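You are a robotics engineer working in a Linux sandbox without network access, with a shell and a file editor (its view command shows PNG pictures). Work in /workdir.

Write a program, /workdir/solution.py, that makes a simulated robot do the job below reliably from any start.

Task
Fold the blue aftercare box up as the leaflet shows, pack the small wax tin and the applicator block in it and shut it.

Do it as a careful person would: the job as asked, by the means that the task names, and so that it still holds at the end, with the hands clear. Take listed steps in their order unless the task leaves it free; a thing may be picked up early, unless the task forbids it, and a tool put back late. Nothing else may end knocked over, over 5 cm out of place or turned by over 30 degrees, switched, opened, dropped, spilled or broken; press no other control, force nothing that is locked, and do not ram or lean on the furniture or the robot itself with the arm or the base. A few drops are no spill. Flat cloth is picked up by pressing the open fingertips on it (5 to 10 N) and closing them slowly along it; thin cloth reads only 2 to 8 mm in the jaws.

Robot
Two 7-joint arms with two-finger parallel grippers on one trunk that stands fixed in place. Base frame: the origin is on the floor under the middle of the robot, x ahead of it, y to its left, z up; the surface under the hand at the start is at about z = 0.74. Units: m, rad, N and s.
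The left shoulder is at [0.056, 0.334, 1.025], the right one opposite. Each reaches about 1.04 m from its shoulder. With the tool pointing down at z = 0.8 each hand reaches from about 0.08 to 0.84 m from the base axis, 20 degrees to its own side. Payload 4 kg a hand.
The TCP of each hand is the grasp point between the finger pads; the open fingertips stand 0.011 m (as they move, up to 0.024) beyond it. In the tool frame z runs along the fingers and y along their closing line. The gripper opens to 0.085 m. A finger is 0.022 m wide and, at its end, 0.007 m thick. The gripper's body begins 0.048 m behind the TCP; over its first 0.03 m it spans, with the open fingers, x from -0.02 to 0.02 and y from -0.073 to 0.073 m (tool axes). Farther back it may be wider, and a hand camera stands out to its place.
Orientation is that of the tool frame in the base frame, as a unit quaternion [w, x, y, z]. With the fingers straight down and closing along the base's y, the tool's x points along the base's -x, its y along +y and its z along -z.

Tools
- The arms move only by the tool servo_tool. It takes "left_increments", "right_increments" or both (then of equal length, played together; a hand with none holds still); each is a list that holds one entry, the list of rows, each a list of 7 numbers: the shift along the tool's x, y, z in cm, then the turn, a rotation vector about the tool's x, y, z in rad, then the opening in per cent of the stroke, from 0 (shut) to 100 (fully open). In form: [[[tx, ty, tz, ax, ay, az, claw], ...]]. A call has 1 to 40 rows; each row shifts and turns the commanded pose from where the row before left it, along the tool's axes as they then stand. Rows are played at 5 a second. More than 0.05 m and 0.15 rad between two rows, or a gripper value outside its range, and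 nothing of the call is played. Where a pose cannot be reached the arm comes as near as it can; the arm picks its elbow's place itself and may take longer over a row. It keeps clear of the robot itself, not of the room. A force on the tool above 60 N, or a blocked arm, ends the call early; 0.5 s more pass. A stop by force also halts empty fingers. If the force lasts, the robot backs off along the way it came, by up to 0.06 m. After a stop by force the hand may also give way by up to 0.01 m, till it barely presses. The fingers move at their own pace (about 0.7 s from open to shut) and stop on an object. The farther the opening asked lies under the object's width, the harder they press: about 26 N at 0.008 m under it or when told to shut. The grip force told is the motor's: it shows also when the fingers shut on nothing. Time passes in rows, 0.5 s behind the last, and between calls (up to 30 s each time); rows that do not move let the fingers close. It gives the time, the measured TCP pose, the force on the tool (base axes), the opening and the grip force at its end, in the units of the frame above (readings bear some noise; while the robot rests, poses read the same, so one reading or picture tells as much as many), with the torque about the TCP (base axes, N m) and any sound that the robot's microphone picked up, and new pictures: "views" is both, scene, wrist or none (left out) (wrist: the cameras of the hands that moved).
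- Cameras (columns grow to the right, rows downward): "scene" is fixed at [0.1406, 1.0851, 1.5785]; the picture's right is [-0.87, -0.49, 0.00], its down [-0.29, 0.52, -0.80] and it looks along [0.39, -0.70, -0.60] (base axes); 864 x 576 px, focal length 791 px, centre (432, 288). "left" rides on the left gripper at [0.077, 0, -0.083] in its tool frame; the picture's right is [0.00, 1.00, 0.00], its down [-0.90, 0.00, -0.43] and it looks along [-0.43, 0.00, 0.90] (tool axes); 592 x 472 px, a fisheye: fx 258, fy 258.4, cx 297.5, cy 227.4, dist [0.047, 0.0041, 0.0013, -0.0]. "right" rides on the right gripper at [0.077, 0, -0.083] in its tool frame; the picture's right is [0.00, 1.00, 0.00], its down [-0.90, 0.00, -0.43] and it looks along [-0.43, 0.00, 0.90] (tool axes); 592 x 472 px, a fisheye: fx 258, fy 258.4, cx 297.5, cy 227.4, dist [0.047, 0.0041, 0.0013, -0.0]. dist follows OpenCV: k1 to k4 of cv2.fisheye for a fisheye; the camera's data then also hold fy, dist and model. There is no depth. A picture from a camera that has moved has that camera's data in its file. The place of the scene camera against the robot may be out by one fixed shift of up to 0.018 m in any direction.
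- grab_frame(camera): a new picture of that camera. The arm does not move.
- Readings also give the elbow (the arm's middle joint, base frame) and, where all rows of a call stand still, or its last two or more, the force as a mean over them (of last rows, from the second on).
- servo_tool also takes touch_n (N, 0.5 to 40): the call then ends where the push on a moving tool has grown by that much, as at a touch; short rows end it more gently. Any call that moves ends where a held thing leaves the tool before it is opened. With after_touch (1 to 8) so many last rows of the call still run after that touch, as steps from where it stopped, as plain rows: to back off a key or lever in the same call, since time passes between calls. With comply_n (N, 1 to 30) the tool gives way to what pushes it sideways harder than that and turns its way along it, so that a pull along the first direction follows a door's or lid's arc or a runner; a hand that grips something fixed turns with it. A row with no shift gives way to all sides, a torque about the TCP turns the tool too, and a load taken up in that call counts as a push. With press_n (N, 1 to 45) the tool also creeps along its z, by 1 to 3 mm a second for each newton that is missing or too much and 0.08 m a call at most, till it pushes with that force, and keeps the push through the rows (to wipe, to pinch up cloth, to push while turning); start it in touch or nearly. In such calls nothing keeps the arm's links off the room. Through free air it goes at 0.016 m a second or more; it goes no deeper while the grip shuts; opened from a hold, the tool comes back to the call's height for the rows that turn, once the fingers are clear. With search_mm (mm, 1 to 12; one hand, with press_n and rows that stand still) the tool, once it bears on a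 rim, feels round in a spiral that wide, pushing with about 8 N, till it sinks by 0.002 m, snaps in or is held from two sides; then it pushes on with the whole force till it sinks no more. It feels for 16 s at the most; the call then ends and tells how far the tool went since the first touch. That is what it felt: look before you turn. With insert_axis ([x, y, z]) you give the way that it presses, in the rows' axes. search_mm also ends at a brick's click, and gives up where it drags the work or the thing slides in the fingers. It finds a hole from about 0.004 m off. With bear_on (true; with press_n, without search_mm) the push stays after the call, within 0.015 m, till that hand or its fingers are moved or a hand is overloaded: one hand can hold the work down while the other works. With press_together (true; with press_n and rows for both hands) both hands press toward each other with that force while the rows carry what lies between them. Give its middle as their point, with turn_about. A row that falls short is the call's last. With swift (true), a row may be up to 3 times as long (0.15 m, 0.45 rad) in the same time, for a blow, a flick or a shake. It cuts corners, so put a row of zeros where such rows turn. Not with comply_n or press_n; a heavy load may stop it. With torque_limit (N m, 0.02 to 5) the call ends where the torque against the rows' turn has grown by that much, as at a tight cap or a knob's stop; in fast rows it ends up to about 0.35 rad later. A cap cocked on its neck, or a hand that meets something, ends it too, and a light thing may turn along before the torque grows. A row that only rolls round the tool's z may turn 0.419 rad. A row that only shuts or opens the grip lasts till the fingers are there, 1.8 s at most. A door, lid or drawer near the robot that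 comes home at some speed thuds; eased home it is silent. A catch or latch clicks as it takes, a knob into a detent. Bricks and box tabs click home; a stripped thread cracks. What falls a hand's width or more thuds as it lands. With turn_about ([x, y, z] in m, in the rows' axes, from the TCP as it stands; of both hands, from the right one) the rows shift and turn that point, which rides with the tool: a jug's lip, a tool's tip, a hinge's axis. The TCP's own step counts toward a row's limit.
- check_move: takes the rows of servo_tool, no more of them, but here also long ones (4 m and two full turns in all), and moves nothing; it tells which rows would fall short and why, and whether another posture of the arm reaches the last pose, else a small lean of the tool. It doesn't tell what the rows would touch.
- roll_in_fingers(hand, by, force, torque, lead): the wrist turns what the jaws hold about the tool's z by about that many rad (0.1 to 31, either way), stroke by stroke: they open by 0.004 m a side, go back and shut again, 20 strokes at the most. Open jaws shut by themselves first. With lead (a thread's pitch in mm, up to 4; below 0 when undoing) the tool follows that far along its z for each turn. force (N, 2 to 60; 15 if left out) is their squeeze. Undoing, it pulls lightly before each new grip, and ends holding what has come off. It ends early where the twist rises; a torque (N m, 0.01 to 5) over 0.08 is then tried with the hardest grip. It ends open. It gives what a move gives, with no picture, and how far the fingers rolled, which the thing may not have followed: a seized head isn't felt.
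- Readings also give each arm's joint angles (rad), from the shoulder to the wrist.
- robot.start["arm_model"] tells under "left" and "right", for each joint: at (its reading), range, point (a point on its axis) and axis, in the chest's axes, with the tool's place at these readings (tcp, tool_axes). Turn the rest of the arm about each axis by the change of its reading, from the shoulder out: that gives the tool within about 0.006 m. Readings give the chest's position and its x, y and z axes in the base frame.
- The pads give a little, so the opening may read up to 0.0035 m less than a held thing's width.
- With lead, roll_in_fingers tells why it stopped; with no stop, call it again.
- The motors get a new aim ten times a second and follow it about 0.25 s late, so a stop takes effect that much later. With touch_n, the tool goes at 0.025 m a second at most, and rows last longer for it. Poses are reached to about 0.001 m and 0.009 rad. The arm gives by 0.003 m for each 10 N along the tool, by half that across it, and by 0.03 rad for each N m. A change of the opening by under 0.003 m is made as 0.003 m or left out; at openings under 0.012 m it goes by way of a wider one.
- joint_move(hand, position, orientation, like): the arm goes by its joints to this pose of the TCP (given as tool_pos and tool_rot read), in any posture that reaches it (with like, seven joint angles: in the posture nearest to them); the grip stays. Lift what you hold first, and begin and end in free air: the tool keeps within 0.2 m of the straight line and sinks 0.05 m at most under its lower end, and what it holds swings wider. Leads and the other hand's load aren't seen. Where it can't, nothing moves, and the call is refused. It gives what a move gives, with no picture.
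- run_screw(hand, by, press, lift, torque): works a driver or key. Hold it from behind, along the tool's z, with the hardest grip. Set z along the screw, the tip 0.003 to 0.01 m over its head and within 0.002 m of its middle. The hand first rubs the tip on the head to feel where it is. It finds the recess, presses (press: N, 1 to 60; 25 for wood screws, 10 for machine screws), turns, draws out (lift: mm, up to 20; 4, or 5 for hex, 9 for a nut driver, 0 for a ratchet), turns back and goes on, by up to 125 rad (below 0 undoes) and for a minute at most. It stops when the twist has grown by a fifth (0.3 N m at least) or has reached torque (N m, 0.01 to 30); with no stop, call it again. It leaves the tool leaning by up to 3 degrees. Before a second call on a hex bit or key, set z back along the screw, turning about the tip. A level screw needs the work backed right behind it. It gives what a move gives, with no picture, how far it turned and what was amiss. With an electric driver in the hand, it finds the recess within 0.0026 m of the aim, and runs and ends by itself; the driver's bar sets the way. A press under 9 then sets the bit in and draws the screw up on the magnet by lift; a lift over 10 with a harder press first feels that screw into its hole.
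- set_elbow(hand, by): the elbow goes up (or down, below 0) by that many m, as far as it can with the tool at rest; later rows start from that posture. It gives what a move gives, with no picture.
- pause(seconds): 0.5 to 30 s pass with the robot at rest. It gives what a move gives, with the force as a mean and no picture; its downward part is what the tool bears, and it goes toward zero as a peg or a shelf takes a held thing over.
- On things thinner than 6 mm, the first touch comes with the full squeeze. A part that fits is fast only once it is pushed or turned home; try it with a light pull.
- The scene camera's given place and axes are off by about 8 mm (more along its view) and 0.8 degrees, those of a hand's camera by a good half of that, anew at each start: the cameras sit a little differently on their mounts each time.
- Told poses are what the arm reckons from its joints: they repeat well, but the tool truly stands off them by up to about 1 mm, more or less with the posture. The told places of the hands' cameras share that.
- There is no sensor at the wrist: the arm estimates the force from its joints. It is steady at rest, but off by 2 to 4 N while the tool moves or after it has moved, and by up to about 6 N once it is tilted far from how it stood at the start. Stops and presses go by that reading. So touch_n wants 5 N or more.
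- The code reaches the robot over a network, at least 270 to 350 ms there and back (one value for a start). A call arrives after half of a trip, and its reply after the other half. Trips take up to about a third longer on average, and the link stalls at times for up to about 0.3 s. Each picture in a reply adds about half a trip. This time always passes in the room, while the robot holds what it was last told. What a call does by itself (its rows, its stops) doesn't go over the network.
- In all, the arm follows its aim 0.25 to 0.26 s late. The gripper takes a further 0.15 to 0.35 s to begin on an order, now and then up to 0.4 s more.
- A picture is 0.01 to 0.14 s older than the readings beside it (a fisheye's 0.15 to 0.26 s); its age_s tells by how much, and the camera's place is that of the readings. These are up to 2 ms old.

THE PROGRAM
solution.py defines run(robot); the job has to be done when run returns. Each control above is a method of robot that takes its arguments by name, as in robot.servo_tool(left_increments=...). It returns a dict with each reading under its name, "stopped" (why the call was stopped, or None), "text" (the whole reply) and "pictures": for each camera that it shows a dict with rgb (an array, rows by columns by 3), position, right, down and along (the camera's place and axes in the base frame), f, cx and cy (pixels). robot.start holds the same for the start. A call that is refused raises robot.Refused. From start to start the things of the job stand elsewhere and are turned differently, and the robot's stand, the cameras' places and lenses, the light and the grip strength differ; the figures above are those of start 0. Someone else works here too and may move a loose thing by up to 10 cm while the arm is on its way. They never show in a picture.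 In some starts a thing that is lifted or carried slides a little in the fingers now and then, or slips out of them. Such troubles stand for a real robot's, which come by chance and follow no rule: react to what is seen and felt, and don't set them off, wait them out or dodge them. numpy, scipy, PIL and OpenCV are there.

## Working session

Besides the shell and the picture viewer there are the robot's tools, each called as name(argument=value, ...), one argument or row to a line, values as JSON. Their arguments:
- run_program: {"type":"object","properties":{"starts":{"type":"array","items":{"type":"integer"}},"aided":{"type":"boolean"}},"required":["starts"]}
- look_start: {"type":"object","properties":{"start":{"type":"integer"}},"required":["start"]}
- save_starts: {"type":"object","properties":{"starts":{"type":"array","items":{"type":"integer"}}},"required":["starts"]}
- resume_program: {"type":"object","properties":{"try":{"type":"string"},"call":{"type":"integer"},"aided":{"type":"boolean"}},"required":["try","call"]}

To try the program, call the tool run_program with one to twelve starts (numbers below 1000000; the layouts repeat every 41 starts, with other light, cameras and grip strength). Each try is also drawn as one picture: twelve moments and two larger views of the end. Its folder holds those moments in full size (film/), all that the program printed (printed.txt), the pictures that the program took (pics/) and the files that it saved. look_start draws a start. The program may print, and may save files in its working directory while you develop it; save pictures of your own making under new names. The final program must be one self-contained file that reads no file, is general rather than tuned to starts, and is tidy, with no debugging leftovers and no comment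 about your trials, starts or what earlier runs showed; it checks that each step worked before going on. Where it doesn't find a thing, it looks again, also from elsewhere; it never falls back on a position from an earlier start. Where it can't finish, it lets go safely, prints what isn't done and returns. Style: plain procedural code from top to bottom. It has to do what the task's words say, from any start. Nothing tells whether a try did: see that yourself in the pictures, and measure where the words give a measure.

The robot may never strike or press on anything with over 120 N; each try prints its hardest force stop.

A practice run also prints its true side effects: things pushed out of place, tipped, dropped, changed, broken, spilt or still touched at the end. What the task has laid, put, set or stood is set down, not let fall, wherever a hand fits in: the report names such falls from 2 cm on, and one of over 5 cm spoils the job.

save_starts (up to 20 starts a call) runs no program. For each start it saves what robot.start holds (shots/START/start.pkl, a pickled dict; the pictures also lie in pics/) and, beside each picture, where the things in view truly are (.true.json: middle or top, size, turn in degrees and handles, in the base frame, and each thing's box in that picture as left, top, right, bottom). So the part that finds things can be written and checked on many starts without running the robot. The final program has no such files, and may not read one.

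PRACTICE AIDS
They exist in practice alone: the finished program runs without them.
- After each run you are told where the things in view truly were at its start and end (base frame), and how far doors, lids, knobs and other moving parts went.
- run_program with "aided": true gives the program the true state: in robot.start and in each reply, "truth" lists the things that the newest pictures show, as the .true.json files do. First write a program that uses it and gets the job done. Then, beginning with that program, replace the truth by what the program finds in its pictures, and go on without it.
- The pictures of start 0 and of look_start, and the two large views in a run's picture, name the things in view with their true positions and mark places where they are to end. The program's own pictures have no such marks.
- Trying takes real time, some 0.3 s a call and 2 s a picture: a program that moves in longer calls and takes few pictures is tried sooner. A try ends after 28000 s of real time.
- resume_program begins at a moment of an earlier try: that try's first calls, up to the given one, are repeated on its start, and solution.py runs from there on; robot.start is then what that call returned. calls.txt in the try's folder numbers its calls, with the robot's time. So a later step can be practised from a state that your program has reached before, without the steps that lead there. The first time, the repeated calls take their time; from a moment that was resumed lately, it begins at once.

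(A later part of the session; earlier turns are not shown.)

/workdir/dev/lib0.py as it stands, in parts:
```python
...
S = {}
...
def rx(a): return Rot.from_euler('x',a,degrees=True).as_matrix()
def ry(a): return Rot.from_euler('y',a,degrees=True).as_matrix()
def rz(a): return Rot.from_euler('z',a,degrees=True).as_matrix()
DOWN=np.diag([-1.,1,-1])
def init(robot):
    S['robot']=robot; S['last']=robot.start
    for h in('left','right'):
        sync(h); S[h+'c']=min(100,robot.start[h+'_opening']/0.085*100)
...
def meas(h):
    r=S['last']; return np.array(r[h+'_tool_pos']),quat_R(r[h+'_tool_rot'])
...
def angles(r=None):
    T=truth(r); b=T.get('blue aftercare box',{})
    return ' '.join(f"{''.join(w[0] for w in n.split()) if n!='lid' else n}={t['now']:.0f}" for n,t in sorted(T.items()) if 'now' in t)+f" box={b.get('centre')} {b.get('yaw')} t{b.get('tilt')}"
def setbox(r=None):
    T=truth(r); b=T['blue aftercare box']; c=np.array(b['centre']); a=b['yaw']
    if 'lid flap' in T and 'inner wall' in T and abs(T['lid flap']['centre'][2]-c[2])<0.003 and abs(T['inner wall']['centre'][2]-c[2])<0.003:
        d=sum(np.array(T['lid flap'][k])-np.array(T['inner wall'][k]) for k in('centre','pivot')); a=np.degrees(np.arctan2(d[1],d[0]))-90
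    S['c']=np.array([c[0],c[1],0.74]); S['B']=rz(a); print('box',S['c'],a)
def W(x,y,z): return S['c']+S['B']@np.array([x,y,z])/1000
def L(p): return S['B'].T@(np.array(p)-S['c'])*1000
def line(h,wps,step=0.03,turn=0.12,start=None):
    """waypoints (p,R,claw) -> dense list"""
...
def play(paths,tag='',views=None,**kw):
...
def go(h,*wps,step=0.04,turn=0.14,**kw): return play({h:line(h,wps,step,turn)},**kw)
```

View /workdir/dev/m.png

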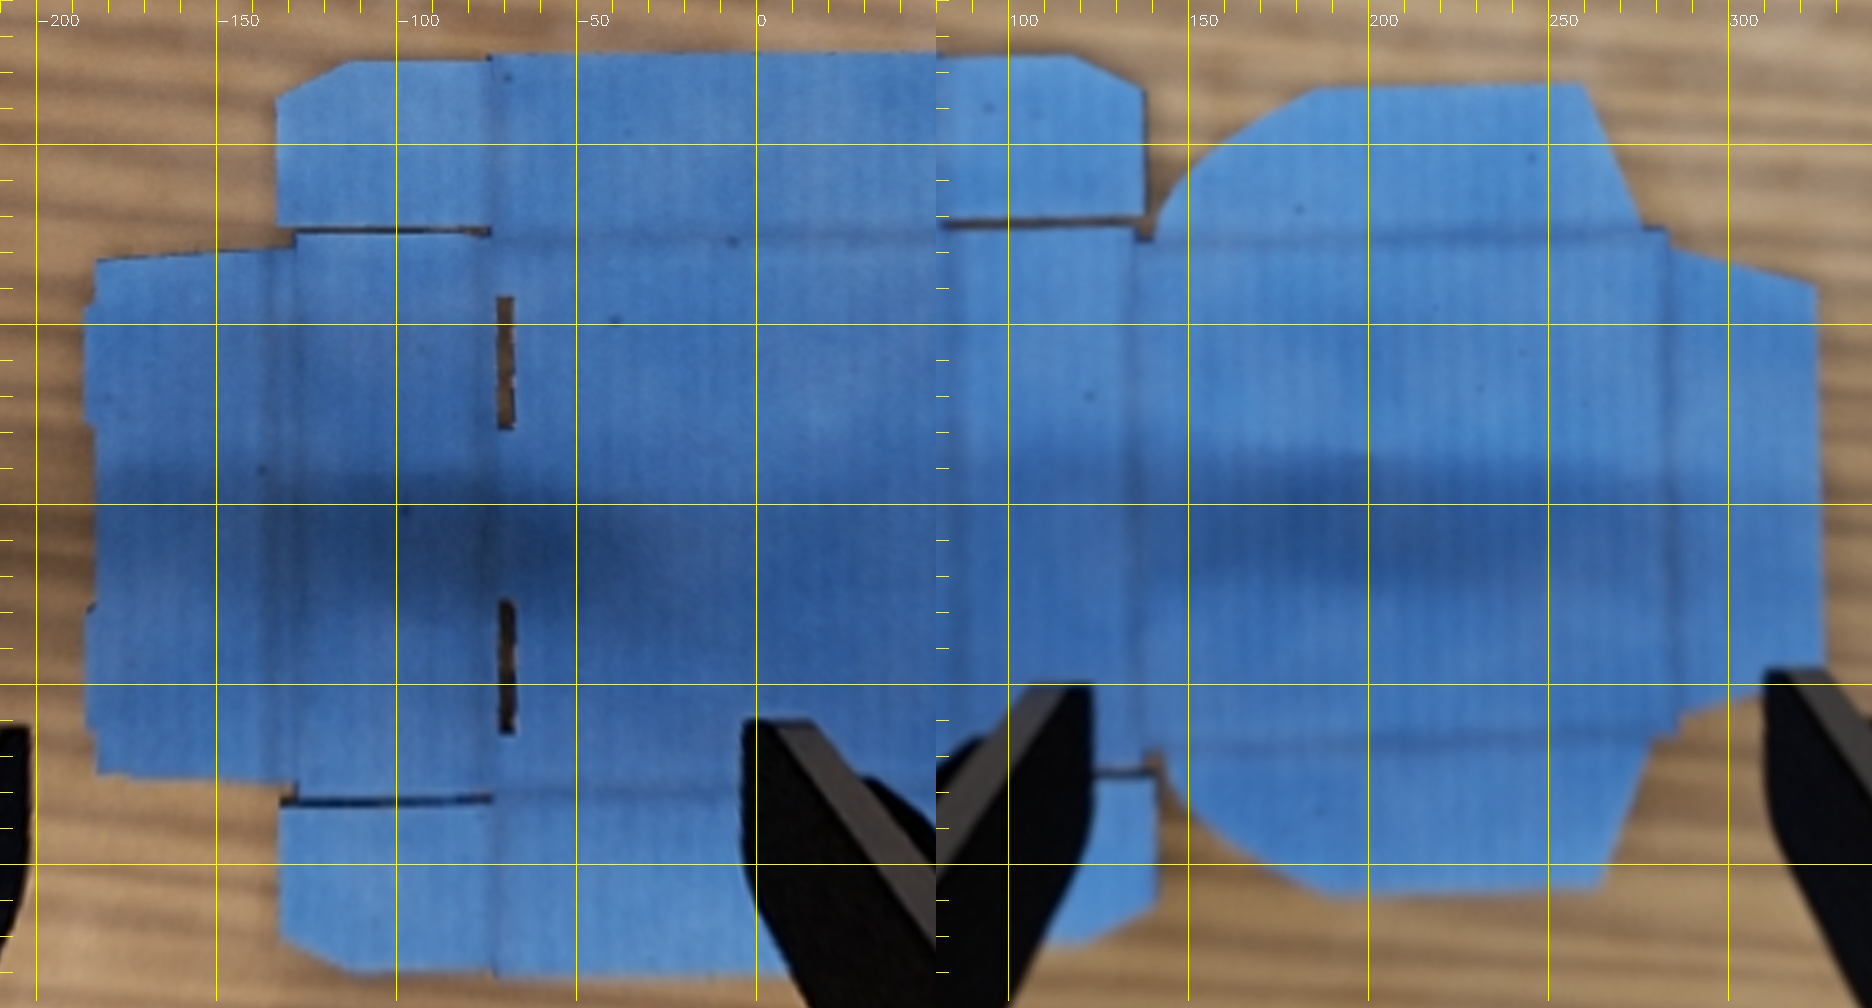

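```bash
cd /workdir; cat >> dev/lib0.py <<'E'
def tipz(c):
    """fingertip distance beyond the TCP (mm) at opening c percent"""
    s0=0.12; l=57.15
    s=s0+c/100*42.5/l*0.72
    f=lambda s:np.sqrt(1-s*s)
    return 24-13*(f(s0)-f(s))/(f(s0)-f(s0+42.5/l*0.72))
def at(pt,Rb,c,tp=None):
    """pose that puts the tool point tp (mm; z from the fingertip) at box point pt"""
    tp=np.array(tp if tp is not None else (0,0,0),float)+[0,0,tipz(c)]
    return (W(*(np.array(pt,float)-Rb@tp)),S['B']@Rb,c)
def still(h,n=3,**kw): return go(h,*[(None,None,None)]*n,**kw)
def look(cam):
    r=S['robot'].grab_frame(camera=cam); print('    ',cam,angles(r)); return r
E
cat > dev/e2.py <<'E'
def run(robot):
    init(robot); setbox()
    Rl=rx(-25)@DOWN   # leaning to +y
    Rr=ry(-12)@rz(-90)@DOWN
    print(Rr)
    sg=-np.sign(Rr[0,1]); tp=(0,sg*42.5,0)
    play({'left':line('left',[at((20,70,40),Rl,0)]),'right':line('right',[at((-133,-60,120),Rr,100,tp)])},tag='pre')
    go('left',at((20,70,0),Rl,0),step=0.004,touch_n=6,tag='touch')
    still('left',5,press_n=20,bear_on=True,tag='bear')
    go('right',at((-133,-60,15),Rr,100,tp),tag='pre')
    go('right',at((-133,-60,-5),Rr,100,tp),step=0.003,touch_n=6,tag='touch',views='wrist')
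    z0=L(meas('right')[0])[2]-L(at((0,0,0),Rr,100,tp)[0])[2]; print('z0',z0)
    go('right',at((-133,-60,z0+0.3),Rr,100,tp),tag='up')
    for x in(-129,-127.5,-126,-124.5):
        go('right',at((x,-60,z0+0.3),Rr,100,tp),(None,None,None),(None,None,None),tag=f'in{x}')
    def arc(a,r): return at((-76.5-r*np.cos(np.radians(a)),-60,z0+0.3+r*np.sin(np.radians(a))),Rr,100,tp)
    go('right',*[arc(a,48) for a in range(2,21,2)],tag='arc20',views='wrist')
    go('right',*[arc(a,48) for a in range(22,41,2)],tag='arc40',views='wrist')
    go('right',at((-140,-60,20),Rr,100,tp),step=0.005,tag='rel',views='wrist')
E
cat dev/lib0.py dev/e2.py > solution.py
```

```text
(no output)
```

run_program(
  starts=[7],
  aided=true,
)

```text
start 7: the program ran to its end; ended at 28 s after 13 calls; force stops 0; side effects: care box is still touched; picture: runs/005_start7/film.png
truly, at the start (base frame, m): blue aftercare box middle [0.552, 0.183, 0.741], turned 3.0 degrees; small wax tin middle [0.586, -0.079, 0.749], turned 139.0 degrees; blue aftercare box inside top [0.552, 0.185, 0.743], turned 3.0 degrees; applicator block middle [0.718, -0.081, 0.749], turned 113.0 degrees; blue aftercare box left side middle [0.45, 0.177, 0.741], turned to -0.0 degrees (shut 90.0, open 0.0); blue aftercare box left back ear middle [0.444, 0.284, 0.741], turned to 0.0 degrees (shut 90.0, open 0.0); blue aftercare box left front ear middle [0.456, 0.07, 0.741], turned to -0.0 degrees (shut 90.0, open 0.0); blue aftercare box back wall middle [0.546, 0.29, 0.741], turned to -0.0 degrees (shut 90.0, open 0.0); blue aftercare box front wall middle [0.558, 0.076, 0.741], turned to -0.0 degrees (shut 90.0, open 0.0); blue aftercare box wall top middle [0.56, 0.047, 0.741], turned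 to -0.0 degrees (shut 90.0, open 0.0); blue aftercare box left lid wing middle [0.448, 0.39, 0.741], turned to 0.0 degrees (shut 90.0, open 0.0); blue aftercare box inner wall middle [0.562, 0.019, 0.741], turned to 0.0 degrees (shut 90.0, open 0.0); blue aftercare box right side middle [0.654, 0.189, 0.741], turned to -0.0 degrees (shut 90.0, open 0.0); blue aftercare box lid middle [0.54, 0.392, 0.741], turned to 0.0 degrees (shut 90.0, open 0.0); blue aftercare box right back ear middle [0.647, 0.296, 0.741], turned to 0.0 degrees (shut 90.0, open 0.0); blue aftercare box right front ear middle [0.66, 0.082, 0.741], turned to -0.0 degrees (shut 90.0, open 0.0)
truly, at the end (base frame, m): blue aftercare box middle [0.554, 0.18, 0.741], turned 3.0 degrees; small wax tin middle [0.586, -0.079, 0.749], turned 139.0 degrees; blue aftercare box inside top [0.554, 0.182, 0.743], turned 3.0 degrees; applicator block middle [0.718, -0.081, 0.749], turned 113.0 degrees; blue aftercare box back wall middle [0.548, 0.287, 0.742], turned to 0.0 degrees (shut 90.0, open 0.0); blue aftercare box left front ear middle [0.458, 0.067, 0.742], turned to 0.0 degrees (shut 90.0, open 0.0); blue aftercare box left side middle [0.452, 0.174, 0.742], turned to 0.0 degrees (shut 90.0, open 0.0); blue aftercare box right back ear middle [0.65, 0.293, 0.742], turned to 0.0 degrees (shut 90.0, open 0.0); blue aftercare box right side middle [0.656, 0.186, 0.742], turned to 0.0 degrees (shut 90.0, open 0.0); blue aftercare box front wall middle [0.56, 0.073, 0.742], turned to 0.0 degrees (shut 90.0, open 0.0); blue aftercare box left back ear middle [0.446, 0.281, 0.742], turned to 0.0 degrees (shut 90.0, open 0.0); blue aftercare box lid middle [0.542, 0.389, 0.742], turned to -0.0 degrees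 (shut 90.0, open 0.0); blue aftercare box wall top middle [0.562, 0.044, 0.742], turned to -0.0 degrees (shut 90.0, open 0.0); blue aftercare box right lid wing middle [0.633, 0.398, 0.742], turned to 0.0 degrees (shut 90.0, open 0.0); blue aftercare box inner wall middle [0.564, 0.016, 0.742], turned to -0.0 degrees (shut 90.0, open 0.0); blue aftercare box left lid wing middle [0.45, 0.387, 0.742], turned to 0.0 degrees (shut 90.0, open 0.0)
truly, parts that move: blue aftercare box left side turns from 90 (shut) to 0 (open) degrees: -0 at the start, -0 to -0 on the way, 0 at the end; blue aftercare box left back ear turns from 90 (shut) to 0 (open) degrees: 0 at the start, 0 to 0 on the way, 0 at the end; blue aftercare box left front ear turns from 90 (shut) to 0 (open) degrees: -0 at the start, -0 to -0 on the way, 0 at the end; blue aftercare box back wall turns from 90 (shut) to 0 (open) degrees: -0 at the start, -0 to -0 on the way, 0 at the end; blue aftercare box front wall turns from 90 (shut) to 0 (open) degrees: -0 at the start, -0 to -0 on the way, 0 at the end; blue aftercare box wall top turns from 90 (shut) to 0 (open) degrees: -0 at the start, -0 to -0 on the way, -0 at the end; blue aftercare box left lid wing turns from 90 (shut) to 0 (open) degrees: 0 at the start, 0 to 0 on the way, 0 at the end; blue aftercare box inner wall turns from 90 (shut) to 0 (open) degrees: 0 at the start, 0 to 0 on the way, -0 at the end
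box [0.552 0.183 0.74 ] 3.0
[[-0.      0.9781  0.2079]
 [ 1.      0.      0.    ]
 [-0.      0.2079 -0.9781]]
[pre] t=3.3 l at[20.4 80.8 62.1] err[0.4 0.7 0.3] 0.2d F[-0.8 -0.4  1.5] o=0.0  
[pre] t=3.3 r at[-93.6 -59.9 139. ] err[ 0.2  0.1 -0.6] 0.4d F[ 0.7 -0.3 -0.6] o=85.3  
[touch] t=6.6 l at[19.8 80.5 25.9] err[-0.2  0.3  4.1] 0.2d F[-0.5 -0.6  3.4] o=0.0 stopped in row 10 (left hand): the force on the tool changed by as much as was asked; the commanded pose now lies on the row's line, as far along as the tool got 
[bear] t=8.4 l at[21.1 79.2 24.6] err[ 1.2 -1.3 -1.3] 0.3d F[-5.1  5.6 19.5] o=0.0  
[pre] t=9.9 r at[-94.6 -59.6  34.5] err[-0.8  0.4 -0.1] 0.1d F[1.2 0.  0.9] o=85.3  
[touch] t=12.3 r at[-94.5 -60.3  20.5] err[-0.8 -0.3  5.9] 0.1d F[-0.8 -1.3  2.3] o=85.3 stopped in row 7 (right hand): the force on the tool changed by as much as was asked; the commanded pose now lies on the row's line, as far along as the tool got 
     bw=0 fw=0 iw=0 lbe=0 lfe=0 llw=0 ls=0 lid=-0 rbe=0 rlw=0 rs=0 wt=0 box=[0.553, 0.182, 0.741] 3.0 t0
z0 0.9041295321733394
[up] t=13.5 r at[-94.  -59.8  20.8] err[-0.2  0.2  0. ] 0.1d F[-1.2 -0.9  1.6] o=85.3  
[in-129] t=14.9 r at[-89.7 -60.4  20.6] err[ 0.  -0.4 -0.2] 0.1d F[-0.5 -0.6  1.4] o=85.3  
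[in-127.5] t=16.4 r at[-88.5 -59.4  20.7] err[-0.3  0.6 -0.1] 0.1d F[-0.2 -0.5  0.7] o=85.3  
[in-126] t=17.8 r at[-87.1 -60.   20.6] err[-0.3 -0.  -0.2] 0.1d F[ 0.8 -0.7  0.5] o=85.3  
[in-124.5] t=19.3 r at[-85.1 -60.   21.1] err[ 0.2 -0.   0.3] 0.1d F[-0.3  0.9  1. ] o=85.3  
[arc20] t=22.1 r at[-81.7 -59.8  37.3] err[0.6 0.2 0.1] 0.1d F[-2.   0.9 -0.5] o=85.3  
     bw=0 fw=0 iw=-0 lbe=0 lfe=0 llw=0 ls=0 lid=-0 rbe=0 rlw=0 rs=0 wt=0 box=[0.554, 0.181, 0.741] 3.0 t0
[arc40] t=25.2 r at[-73.9 -60.1  51.4] err[ 0.  -0.1 -0.3] 0.1d F[ 0.4 -0.2  0.6] o=85.3  
     bw=0 fw=0 iw=-0 lbe=0 lfe=0 llw=0 ls=0 lid=-0 rbe=0 rlw=0 rs=0 wt=0 box=[0.554, 0.18, 0.741] 3.0 t0
[rel] t=27.4 r at[-100.6  -59.9   39.8] err[0.1 0.1 0.2] 0.3d F[0.  0.2 0.7] o=85.3  
     bw=0 fw=0 iw=-0 lbe=0 lfe=0 llw=0 ls=0 lid=-0 rbe=0 rlw=0 rs=0 wt=0 box=[0.554, 0.18, 0.741] 3.0 t0
```

```bash
cd /workdir; cat > dev/mont.py <<'E'
import sys,glob,os
from PIL import Image, ImageDraw
# usage: mont.py cols scale files...   (files relative to latest run or with run prefix N:)
cols=int(sys.argv[1]); sc=float(sys.argv[2])
last=sorted(glob.glob('/workdir/runs/*'))[-1]
fs=[]
for a in sys.argv[3:]:
    if ':' in a: n,a=a.split(':'); last=glob.glob(f'/workdir/runs/{int(n):03d}_*')[0]
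    fs+=sorted(glob.glob(f'{last}/{a}' if '/' in a else f'{last}/pics/{a}*.png'))
ims=[Image.open(f).convert('RGB') for f in fs]
w=int(max(i.width for i in ims)*sc); h=int(max(i.height for i in ims)*sc)
M=Image.new('RGB',(w*cols,h*((len(ims)+cols-1)//cols)))
for k,(i,f) in enumerate(zip(ims,fs)):
    i=i.resize((int(i.width*sc),int(i.height*sc)),Image.LANCZOS).point(lambda v:int(255*(v/255)**0.75)); ImageDraw.Draw(i).text((3,3),os.path.basename(f),fill=(255,255,0)); M.paste(i,(k%cols*w,k//cols*h))
M.save('/workdir/dev/m.png'); print(M.size,len(ims))
E
ls runs/005*/pics/*.png; python3 dev/mont.py 2 1.3 '00[1-9]_right' '01[0-3]_right'
```

```text
runs/005_start7/pics/000_left.png
runs/005_start7/pics/000_right.png
runs/005_start7/pics/000_scene.png
runs/005_start7/pics/006_right.png
runs/005_start7/pics/014_right.png
runs/005_start7/pics/015_right.png
runs/005_start7/pics/017_right.png
(1538, 613) 1
```

View /workdir/dev/m.png

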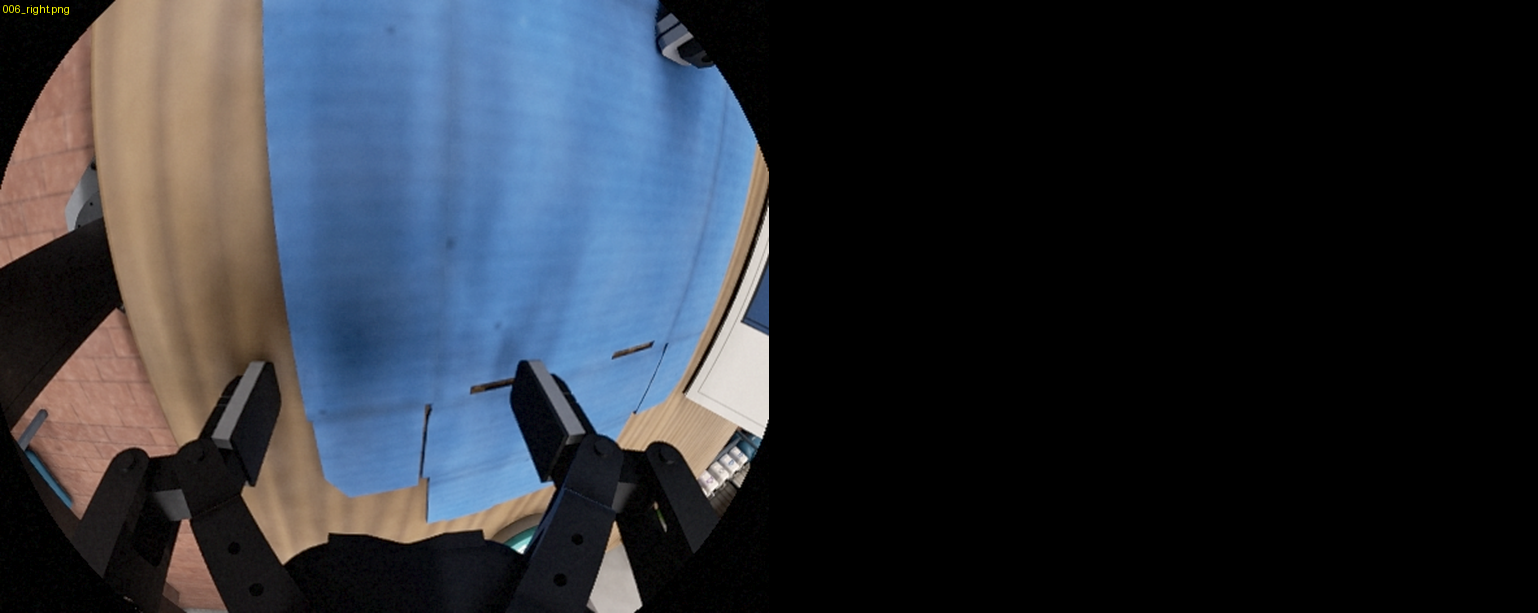

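```bash
cd /workdir; cat > dev/e2.py <<'E'
def run(robot):
    init(robot); setbox()
    Rl=rx(-25)@DOWN   # leaning to +y
    Rr=ry(-7)@rz(-90)@DOWN
    sg=-np.sign(Rr[0,1]); tp=(0,sg*42.5,0)
    play({'left':line('left',[at((20,70,25),Rl,0)]),'right':line('right',[at((-133,-60,120),Rr,100,tp)])},tag='pre')
    go('left',at((20,70,0),Rl,0),step=0.004,touch_n=6,tag='touch')
    go('left',(S['left'][0]-[0,0,0.009],None,None),step=0.003,tag='bear')
    go('right',at((-133,-40,15),Rr,100,tp),tag='pre')
    go('right',at((-133,-40,-5),Rr,100,tp),step=0.003,touch_n=6,tag='touch',views='wrist')
    z0=L(meas('right')[0])[2]-L(at((0,0,0),Rr,100,tp)[0])[2]; print('z0',z0)
    go('right',at((-133,-40,z0+0.2),Rr,100,tp),tag='up')
    for x in(-128,-126,-124,-122):
        go('right',at((x,-40,z0+0.2),Rr,100,tp),(None,None,None),(None,None,None),tag=f'in{x}')
    def arc(a,r): return at((-76.5-r*np.cos(np.radians(a)),-40,z0+0.2+r*np.sin(np.radians(a))),Rr,100,tp)
    go('right',*[arc(a,45.5) for a in range(2,11,2)],tag='arc10',views='wrist')
    go('right',*[arc(a,46) for a in range(12,21,2)],tag='arc20',views='wrist')
    go('right',*[arc(a,47) for a in range(22,41,2)],tag='arc40',views='wrist')
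    go('right',at((-140,-40,20),Rr,100,tp),step=0.005,tag='rel',views='wrist')
E
cat dev/lib0.py dev/e2.py > solution.py
```

```text
(no output)
```

run_program(
  starts=[7],
  aided=true,
)

```text
start 7: the program ran to its end; ended at 28 s after 14 calls; force stops 0; side effects: care box is still touched; picture: runs/006_start7/film.png
truly, at the start (base frame, m): blue aftercare box middle [0.552, 0.183, 0.741], turned 3.0 degrees; small wax tin middle [0.586, -0.079, 0.749], turned 139.0 degrees; blue aftercare box inside top [0.552, 0.185, 0.743], turned 3.0 degrees; applicator block middle [0.718, -0.081, 0.749], turned 113.0 degrees; blue aftercare box left side middle [0.45, 0.177, 0.741], turned to -0.0 degrees (shut 90.0, open 0.0); blue aftercare box left back ear middle [0.444, 0.284, 0.741], turned to 0.0 degrees (shut 90.0, open 0.0); blue aftercare box left front ear middle [0.456, 0.07, 0.741], turned to -0.0 degrees (shut 90.0, open 0.0); blue aftercare box back wall middle [0.546, 0.29, 0.741], turned to -0.0 degrees (shut 90.0, open 0.0); blue aftercare box front wall middle [0.558, 0.076, 0.741], turned to -0.0 degrees (shut 90.0, open 0.0); blue aftercare box wall top middle [0.56, 0.047, 0.741], turned to -0.0 degrees (shut 90.0, open 0.0); blue aftercare box left lid wing middle [0.448, 0.39, 0.741], turned to 0.0 degrees (shut 90.0, open 0.0); blue aftercare box inner wall middle [0.562, 0.019, 0.741], turned to 0.0 degrees (shut 90.0, open 0.0); blue aftercare box right side middle [0.654, 0.189, 0.741], turned to -0.0 degrees (shut 90.0, open 0.0); blue aftercare box lid middle [0.54, 0.392, 0.741], turned to 0.0 degrees (shut 90.0, open 0.0); blue aftercare box right back ear middle [0.647, 0.296, 0.741], turned to 0.0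 degrees (shut 90.0, open 0.0); blue aftercare box right front ear middle [0.66, 0.082, 0.741], turned to -0.0 degrees (shut 90.0, open 0.0)
truly, at the end (base frame, m): blue aftercare box middle [0.555, 0.184, 0.741], turned 4.0 degrees; small wax tin middle [0.586, -0.079, 0.749], turned 139.0 degrees; blue aftercare box inside top [0.555, 0.186, 0.743], turned 4.0 degrees; applicator block middle [0.718, -0.081, 0.749], turned 113.0 degrees; blue aftercare box back wall middle [0.547, 0.291, 0.741], turned to 0.0 degrees (shut 90.0, open 0.0); blue aftercare box left side middle [0.453, 0.176, 0.742], turned to 1.0 degrees (shut 90.0, open 0.0); blue aftercare box left front ear middle [0.462, 0.069, 0.742], turned to 0.0 degrees (shut 90.0, open 0.0); blue aftercare box right back ear middle [0.649, 0.298, 0.742], turned to 0.3 degrees (shut 90.0, open 0.0); blue aftercare box right side middle [0.657, 0.192, 0.742], turned to 0.0 degrees (shut 90.0, open 0.0); blue aftercare box left back ear middle [0.445, 0.282, 0.742], turned to 0.2 degrees (shut 90.0, open 0.0); blue aftercare box front wall middle [0.563, 0.077, 0.742], turned to 0.0 degrees (shut 90.0, open 0.0); blue aftercare box lid middle [0.539, 0.392, 0.741], turned to -0.0 degrees (shut 90.0, open 0.0); blue aftercare box wall top middle [0.566, 0.048, 0.742], turned to -0.0 degrees (shut 90.0, open 0.0); blue aftercare box right lid wing middle [0.631, 0.403, 0.742], turned to 0.0 degrees (shut 90.0, open 0.0); blue aftercare box inner wall middle [0.568, 0.02, 0.742], turned to -0.0 degrees (shut 90.0, open 0.0); blue aftercare box left lid wing middle [0.448, 0.389, 0.742], turned to 0.0 degrees (shut 90.0, open 0.0)
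truly, parts that move: blue aftercare box left side turns from 90 (shut) to 0 (open) degrees: -0 at the start, -0 to 1 on the way, 1 at the end; blue aftercare box left back ear turns from 90 (shut) to 0 (open) degrees: 0 at the start, 0 to 0.2 on the way, 0.2 at the end; blue aftercare box left front ear turns from 90 (shut) to 0 (open) degrees: -0 at the start, -0 to -0 on the way, 0 at the end; blue aftercare box back wall turns from 90 (shut) to 0 (open) degrees: -0 at the start, -0 to -0 on the way, 0 at the end; blue aftercare box front wall turns from 90 (shut) to 0 (open) degrees: -0 at the start, -0 to -0 on the way, 0 at the end; blue aftercare box wall top turns from 90 (shut) to 0 (open) degrees: -0 at the start, -0 to -0 on the way, -0 at the end; blue aftercare box left lid wing turns from 90 (shut) to 0 (open) degrees: 0 at the start, 0 to 0 on the way, 0 at the end; blue aftercare box inner wall turns from 90 (shut) to 0 (open) degrees: 0 at the start, 0 to 0 on the way, -0 at the end
box [0.552 0.183 0.74 ] 3.0
[pre] t=3.3 l at[20.3 81.1 47.3] err[0.3 0.9 0.5] 0.3d F[-0.8  0.7  1.2] o=0.0  
[pre] t=3.3 r at[-92.7 -59.4 135.8] err[-0.6  0.6 -0.3] 0.4d F[-0.1  0.3 -0.8] o=85.3  
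[touch] t=5.9 l at[20.8 80.7 26. ] err[0.8 0.6 4.2] 0.3d F[ 0.2 -0.7  3.7] o=0.0 stopped in row 7 (left hand): the force on the tool changed by as much as was asked; the commanded pose now lies on the row's line, as far along as the tool got 
[bear] t=7.3 l at[20.9 80.8 24.6] err[0.1 0.1 7.6] 0.2d F[-4.4  0.3 18.3] o=0.0  
[pre] t=8.8 r at[-92.7 -39.3  30.8] err[-0.5  0.7 -0.3] 0.3d F[-1.2 -0.2  1.5] o=85.3  
[touch] t=11.3 r at[-92.7 -40.4  16.5] err[-0.6 -0.4  5.4] 0.2d F[-0.3 -1.2  2.3] o=85.3 stopped in row 7 (right hand): the force on the tool changed by as much as was asked; the commanded pose now lies on the row's line, as far along as the tool got 
     bw=0 fw=0 iw=-0 lbe=0 lfe=-0 llw=0 ls=0 lid=-0 rbe=0 rlw=0 rs=0 wt=-0 box=[0.552, 0.183, 0.741] 3.0 t0
z0 0.4025452372266045
[up] t=12.5 r at[-92.  -39.6  16.6] err[ 0.2  0.4 -0.1] 0.2d F[-1.7 -0.9  1.4] o=85.3  
[in-128] t=13.9 r at[-87.3 -39.9  16.6] err[-0.1  0.1 -0.1] 0.3d F[-0.7  0.6  1.1] o=85.3  
[in-126] t=15.4 r at[-85.2 -39.4  16.6] err[-0.   0.6 -0.1] 0.2d F[-2.8  0.4  1.9] o=85.3  
[in-124] t=17.0 r at[-83.3 -40.2  16.9] err[-0.2 -0.2  0.2] 0.3d F[-3.1 -0.4  1.1] o=85.3  
[in-122] t=18.4 r at[-81.5 -40.   16.9] err[-0.3  0.   0.2] 0.4d F[-3.6 -1.4  0.4] o=85.3  
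[arc10] t=20.3 r at[-80.3 -39.6  24.5] err[ 0.2  0.4 -0.1] 0.1d F[-1.1  0.9  1.6] o=85.3  
     bw=0 fw=0 iw=-0 lbe=0 lfe=0 llw=0 ls=1 lid=-0 rbe=0 rlw=0 rs=0 wt=-0 box=[0.555, 0.184, 0.741] 4.0 t0
[arc20] t=22.3 r at[-79.6 -39.3  32.3] err[-0.7  0.7 -0.1] 0.1d F[-1.7  0.8 -1. ] o=85.3  
     bw=0 fw=0 iw=-0 lbe=0 lfe=0 llw=0 ls=1 lid=-0 rbe=0 rlw=0 rs=0 wt=-0 box=[0.555, 0.184, 0.741] 4.0 t0
[arc40] t=25.3 r at[-71.2 -39.8  46.7] err[ 0.5  0.2 -0.2] 0.1d F[-0.5  0.5  1.6] o=85.3  
     bw=0 fw=0 iw=-0 lbe=0 lfe=0 llw=0 ls=1 lid=-0 rbe=0 rlw=0 rs=0 wt=-0 box=[0.555, 0.184, 0.741] 4.0 t0
[rel] t=27.5 r at[-98.9 -39.4  36.3] err[0.3 0.6 0.2] 0.3d F[0.1 0.7 0.6] o=85.3  
     bw=0 fw=0 iw=-0 lbe=0 lfe=0 llw=0 ls=1 lid=-0 rbe=0 rlw=0 rs=0 wt=-0 box=[0.555, 0.184, 0.741] 4.0 t0
```

```bash
cd /workdir; cat > dev/e2.py <<'E'
N=(None,None,None)
def run(robot):
    init(robot); setbox()
    Rl=DOWN
    Rr=ry(-3)@DOWN
    tp=(-11,0,0)
    play({'left':line('left',[at((50,0,20),Rl,100)]),'right':line('right',[at((-143,-200,120),Rr,0,tp)])},tag='pre')
    go('left',at((50,0,0),Rl,100),step=0.004,touch_n=6,tag='touch')
    go('left',(S['left'][0]-[0,0,0.011],None,None),step=0.003,tag='bear')
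    go('right',at((-143,0,100),Rr,0,tp),at((-133,0,15),Rr,0,tp),tag='pre')
    go('right',at((-133,0,-5),Rr,0,tp),step=0.003,touch_n=6,tag='touch')
    look('left')
    z0=L(meas('right')[0])[2]-L(at((0,0,0),Rr,0,tp)[0])[2]; print('z0',z0)
    go('right',at((-133,0,z0+0.2),Rr,0,tp),tag='up')
    for x in(-128,-126,-124,-122):
        go('right',at((x,0,z0+0.2),Rr,0,tp),N,N,tag=f'in{x}')
    def arc(a,r): return at((-76.5-r*np.cos(np.radians(a)),0,z0+0.2+r*np.sin(np.radians(a))),Rr,0,tp)
    go('right',*[arc(a,45.5) for a in range(2,11,2)],N,N,tag='arc10');look('left')
    go('right',*[arc(a,46) for a in range(12,21,2)],N,N,tag='arc20');look('left')
    go('right',*[arc(a,47) for a in range(22,41,2)],N,N,tag='arc40');look('left')
    go('right',at((-140,0,20),Rr,0,tp),step=0.005,tag='rel');look('left')
E
cat dev/lib0.py dev/e2.py > solution.py
```

```text
(no output)
```

run_program(
  starts=[7],
  aided=true,
)

```text
start 7: the program ran to its end; ended at 32 s after 19 calls; force stops 0; side effects: care box is still touched; picture: runs/007_start7/film.png
truly, at the start (base frame, m): blue aftercare box middle [0.552, 0.183, 0.741], turned 3.0 degrees; small wax tin middle [0.586, -0.079, 0.749], turned 139.0 degrees; blue aftercare box inside top [0.552, 0.185, 0.743], turned 3.0 degrees; applicator block middle [0.718, -0.081, 0.749], turned 113.0 degrees; blue aftercare box left side middle [0.45, 0.177, 0.741], turned to -0.0 degrees (shut 90.0, open 0.0); blue aftercare box left back ear middle [0.444, 0.284, 0.741], turned to 0.0 degrees (shut 90.0, open 0.0); blue aftercare box left front ear middle [0.456, 0.07, 0.741], turned to -0.0 degrees (shut 90.0, open 0.0); blue aftercare box back wall middle [0.546, 0.29, 0.741], turned to -0.0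 degrees (shut 90.0, open 0.0); blue aftercare box front wall middle [0.558, 0.076, 0.741], turned to -0.0 degrees (shut 90.0, open 0.0); blue aftercare box wall top middle [0.56, 0.047, 0.741], turned to -0.0 degrees (shut 90.0, open 0.0); blue aftercare box left lid wing middle [0.448, 0.39, 0.741], turned to 0.0 degrees (shut 90.0, open 0.0); blue aftercare box inner wall middle [0.562, 0.019, 0.741], turned to 0.0 degrees (shut 90.0, open 0.0); blue aftercare box right side middle [0.654, 0.189, 0.741], turned to -0.0 degrees (shut 90.0, open 0.0); blue aftercare box lid middle [0.54, 0.392, 0.741], turned to 0.0 degrees (shut 90.0, open 0.0); blue aftercare box right back ear middle [0.647, 0.296, 0.741], turned to 0.0 degrees (shut 90.0, open 0.0); blue aftercare box right front ear middle [0.66, 0.082, 0.741], turned to -0.0 degrees (shut 90.0, open 0.0)
truly, at the end (base frame, m): blue aftercare box middle [0.558, 0.183, 0.741], turned 3.0 degrees; small wax tin middle [0.586, -0.079, 0.749], turned 139.0 degrees; blue aftercare box inside top [0.558, 0.185, 0.743], turned 3.0 degrees; applicator block middle [0.718, -0.081, 0.749], turned 113.0 degrees; blue aftercare box right side middle [0.66, 0.189, 0.742], turned to 0.0 degrees (shut 90.0, open 0.0); blue aftercare box left side middle [0.456, 0.177, 0.742], turned to 1.4 degrees (shut 90.0, open 0.0); blue aftercare box front wall middle [0.564, 0.076, 0.742], turned to 0.0 degrees (shut 90.0, open 0.0); blue aftercare box back wall middle [0.551, 0.29, 0.741], turned to 0.0 degrees (shut 90.0, open 0.0); blue aftercare box right front ear middle [0.666, 0.082, 0.742], turned to 0.0 degrees (shut 90.0, open 0.0); blue aftercare box right back ear middle [0.653, 0.296, 0.742], turned to 0.0 degrees (shut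 90.0, open 0.0); blue aftercare box left back ear middle [0.45, 0.284, 0.742], turned to 0.0 degrees (shut 90.0, open 0.0); blue aftercare box left front ear middle [0.462, 0.07, 0.742], turned to 0.0 degrees (shut 90.0, open 0.0); blue aftercare box wall top middle [0.566, 0.047, 0.742], turned to -0.0 degrees (shut 90.0, open 0.0); blue aftercare box inner wall middle [0.568, 0.019, 0.742], turned to -0.0 degrees (shut 90.0, open 0.0); blue aftercare box lid middle [0.545, 0.392, 0.741], turned to -0.0 degrees (shut 90.0, open 0.0); blue aftercare box right lid wing middle [0.637, 0.401, 0.742], turned to 0.0 degrees (shut 90.0, open 0.0)
truly, parts that move: blue aftercare box left side turns from 90 (shut) to 0 (open) degrees: -0 at the start, -0 to 1.4 on the way, 1.4 at the end; blue aftercare box left back ear turns from 90 (shut) to 0 (open) degrees: 0 at the start, 0 to 0 on the way, 0 at the end; blue aftercare box left front ear turns from 90 (shut) to 0 (open) degrees: -0 at the start, -0 to -0 on the way, 0 at the end; blue aftercare box back wall turns from 90 (shut) to 0 (open) degrees: -0 at the start, -0 to -0 on the way, 0 at the end; blue aftercare box front wall turns from 90 (shut) to 0 (open) degrees: -0 at the start, -0 to -0 on the way, 0 at the end; blue aftercare box wall top turns from 90 (shut) to 0 (open) degrees: -0 at the start, -0 to -0 on the way, -0 at the end; blue aftercare box left lid wing turns from 90 (shut) to 0 (open) degrees: 0 at the start, 0 to 0 on the way, 0 at the end; blue aftercare box inner wall turns from 90 (shut) to 0 (open) degrees: 0 at the start, 0 to 0 on the way, -0 at the end
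box [0.552 0.183 0.74 ] 3.0
[pre] t=3.1 l at[50.4  0.3 30.7] err[ 0.4  0.3 -0.3] 0.3d F[-0.5  0.1  1.6] o=85.3  
[pre] t=3.1 r at[-155.8 -199.9  143.2] err[-0.5  0.1 -0.2] 0.3d F[ 0.6 -0.4  0.4] o=0.0  
[touch] t=5.3 l at[50.6 -0.  13.4] err[ 0.6 -0.   2.4] 0.2d F[-2.1  0.9  2.5] o=85.3 stopped in row 5 (left hand): the force on the tool changed by as much as was asked; the commanded pose now lies on the row's line, as far along as the tool got 
[bear] t=7.2 l at[50.6 -0.5 12.9] err[ 0.1 -0.4 10.5] 0.2d F[-6.7  2.  18.1] o=85.6  
[pre] t=9.8 r at[-146.5   -0.6   37.1] err[-1.3 -0.6 -1.3] 0.3d F[0.2 0.5 1.8] o=0.0  
[touch] t=12.0 r at[-146.6   -0.9   24.4] err[-1.4 -0.9  6. ] 0.4d F[-1.2 -0.3  2.6] o=0.0 stopped in row 7 (right hand): the force on the tool changed by as much as was asked; the commanded pose now lies on the row's line, as far along as the tool got 
     left bw=0 fw=0 iw=-0 lbe=0 lfe=0 ls=0 lid=-0 rbe=0 rfe=0 rlw=0 rs=0 wt=-0 box=[0.552, 0.183, 0.741] 3.0 t0
z0 1.008586684562605
[up] t=13.6 r at[-144.3   -0.    24.5] err[ 0.9 -0.  -0.1] 0.3d F[-1.4  0.6  1.7] o=0.0  
[in-128] t=15.1 r at[-139.6    0.2   24.7] err[0.7 0.2 0.1] 0.3d F[-1.  -1.   0.8] o=0.0  
[in-126] t=16.5 r at[-137.8    0.3   24.8] err[0.5 0.3 0.2] 0.2d F[-2.5 -0.2  1. ] o=0.0  
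[in-124] t=18.0 r at[-136.     0.1   24.8] err[0.3 0.1 0.2] 0.2d F[-3.2 -0.2  0.6] o=0.0  
[in-122] t=19.5 r at[-134.2    0.    24.5] err[ 0.1  0.  -0.1] 0.2d F[-2.6  0.4  1.3] o=0.0  
[arc10] t=21.8 r at[-132.9    0.2   32.6] err[0.7 0.2 0.1] 0.3d F[-2.   0.2  0.4] o=0.0  
     left bw=0 fw=0 iw=-0 lbe=0 lfe=0 ls=1 lid=-0 rbe=0 rfe=0 rlw=0 rs=0 wt=-0 box=[0.558, 0.183, 0.741] 3.0 t0
[arc20] t=24.5 r at[-131.4   -0.2   40.1] err[ 0.6 -0.2 -0.2] 0.3d F[-0.5 -0.8  0.8] o=0.0  
     left bw=0 fw=0 iw=-0 lbe=0 lfe=0 ls=1 lid=-0 rbe=0 rfe=0 rlw=0 rs=0 wt=-0 box=[0.558, 0.183, 0.741] 3.0 t0
[arc40] t=28.3 r at[-123.7    0.6   54.7] err[ 1.   0.6 -0.1] 0.3d F[-0.4  0.7  0. ] o=0.0  
     left bw=0 fw=0 iw=-0 lbe=0 lfe=0 ls=1 lid=-0 rbe=0 rfe=0 rlw=0 rs=0 wt=-0 box=[0.558, 0.183, 0.741] 3.0 t0
[rel] t=30.8 r at[-152.     0.5   42.8] err[ 0.3  0.5 -0.6] 0.4d F[0.  0.2 0.5] o=0.0  
     left bw=0 fw=0 iw=-0 lbe=0 lfe=0 ls=1 lid=-0 rbe=0 rfe=0 rlw=0 rs=0 wt=-0 box=[0.558, 0.183, 0.741] 3.0 t0
```

```bash
cd /workdir; ls runs/007*/pics/*.png; python3 dev/mont.py 2 1.3 '00[1-9]_left' '01[0-5]_left' film/09*
```

```text
runs/007_start7/pics/000_left.png
runs/007_start7/pics/000_right.png
runs/007_start7/pics/000_scene.png
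runs/007_start7/pics/008_left.png
runs/007_start7/pics/016_left.png
runs/007_start7/pics/019_left.png
runs/007_start7/pics/021_left.png
runs/007_start7/pics/024_left.png
(1664, 613) 2
```

View /workdir/dev/m.png

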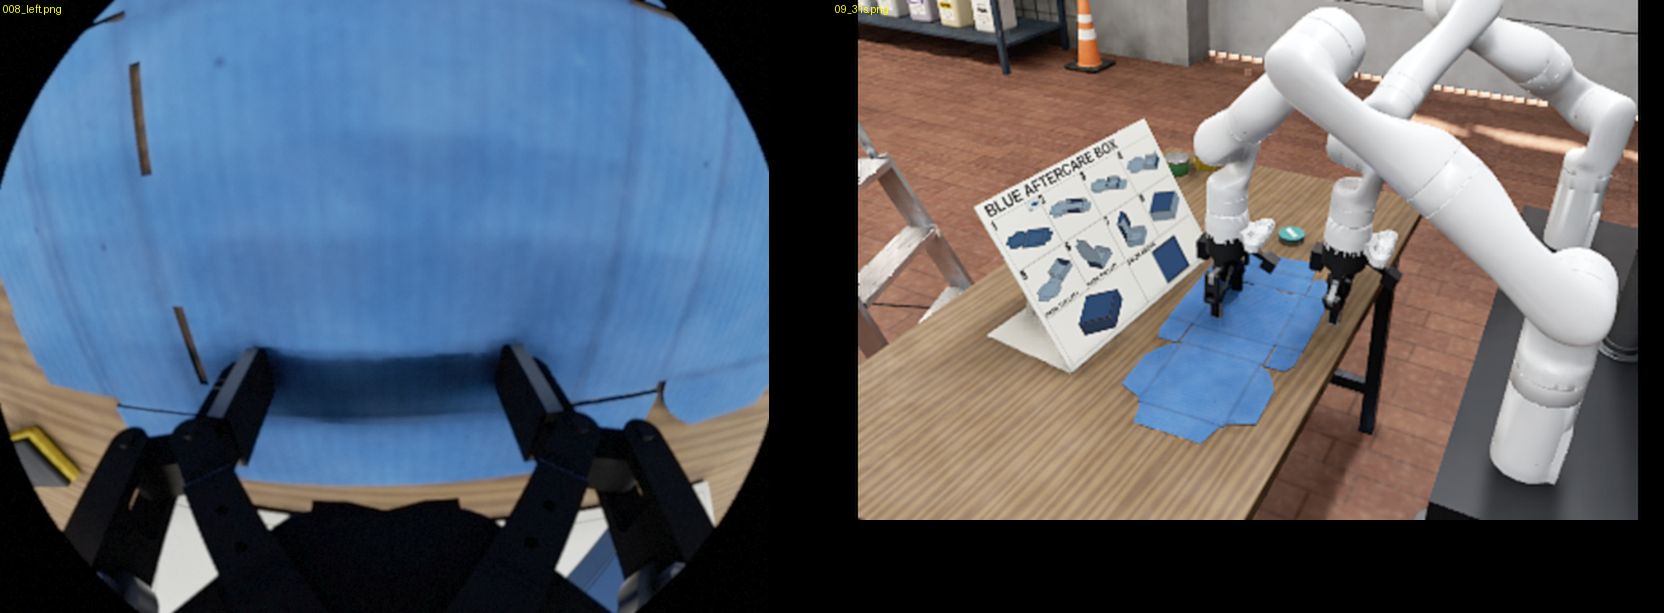

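```bash
cd /workdir; for f in runs/007*/pics/0{08,16,19,24}_left.json; do cut -c1-150 $f; echo; done; python3 dev/mont.py 2 1.3 008_left 016_left
```

```text
{"position": [0.5244, 0.1821, 0.8368], "right": [-0.0478, 0.9989, -0.0009], "down": [0.8988, 0.0435, 0.4363], "along": [0.4359, 0.02, -0.8998], "f": 2

{"position": [0.5249, 0.1819, 0.8367], "right": [-0.0488, 0.9988, -0.0011], "down": [0.8986, 0.0444, 0.4367], "along": [0.4362, 0.0203, -0.8996], "f":

{"position": [0.5249, 0.1819, 0.8367], "right": [-0.0488, 0.9988, -0.0011], "down": [0.8986, 0.0444, 0.4367], "along": [0.4362, 0.0203, -0.8996], "f":

{"position": [0.5249, 0.1819, 0.8367], "right": [-0.0487, 0.9989, -0.0011], "down": [0.8986, 0.0444, 0.4366], "along": [0.4362, 0.0203, -0.8996], "f":

(1538, 613) 2
```

View /workdir/dev/m.png

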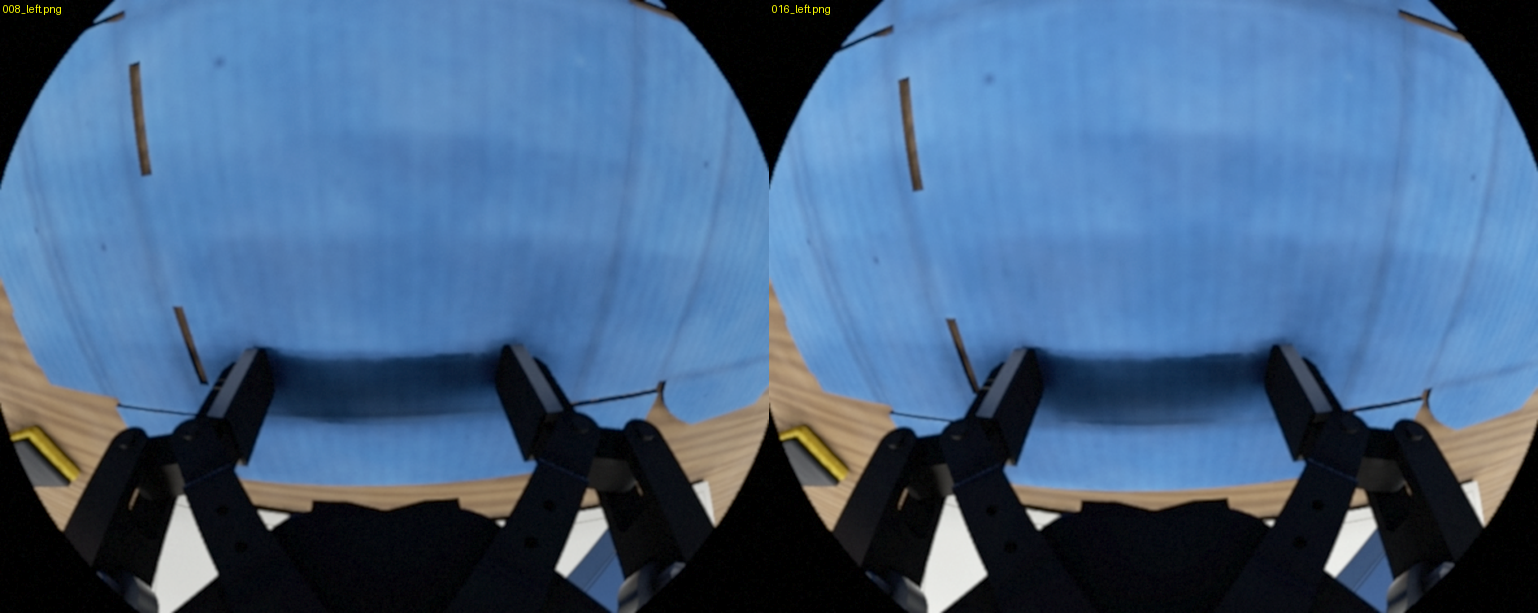

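```bash
cd /workdir; cat > dev/e2.py <<'E'
N=(None,None,None)
def run(robot):
    init(robot); setbox()
    Rl=DOWN
    Rr=ry(-3)@DOWN
    tp=(-11,0,0)
    play({'left':line('left',[at((50,0,20),Rl,100)]),'right':line('right',[at((-143,-200,120),Rr,0,tp)])},tag='pre')
    go('left',at((50,0,0),Rl,100),step=0.004,touch_n=6,tag='touch')
    go('left',(S['left'][0]-[0,0,0.008],None,None),N,N,step=0.003,tag='bear')
    go('left',(S['left'][0]-S['B']@[0.015,0,0],None,None),step=0.003,tag='drag-x',views='wrist')
    go('left',(S['left'][0]-[0,0,0.012],None,None),N,N,step=0.003,tag='bear')
    go('left',(S['left'][0]-S['B']@[0,0.02,0],None,None),step=0.003,tag='drag-y',views='wrist')
    go('left',(S['left'][0]+S['B']@[0,0.02,0],None,None),step=0.003,tag='drag+y',views='wrist')
    setbox()
    go('right',at((-143,0,100),Rr,0,tp),at((-133,0,15),Rr,0,tp),tag='pre')
    z0=0.8
    go('right',at((-133,0,z0+0.2),Rr,0,tp),step=0.005,tag='up')
    r=go('right',at((-121,0,z0+0.2),Rr,0,tp),step=0.002,touch_n=8,tag=f'in')
    print(r['left_force'])
    p=S['right'][0]
    r=go('right',(p+S['B']@[0.008,0,0.010],None,None),step=0.005,tag='diag');print(r['left_force']);look('left')
    r=go('right',(p+S['B']@[0.014,0,0.020],None,None),step=0.005,tag='diag');print(r['left_force']);look('left')
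E
cat dev/lib0.py dev/e2.py > solution.py
```

```text
(no output)
```

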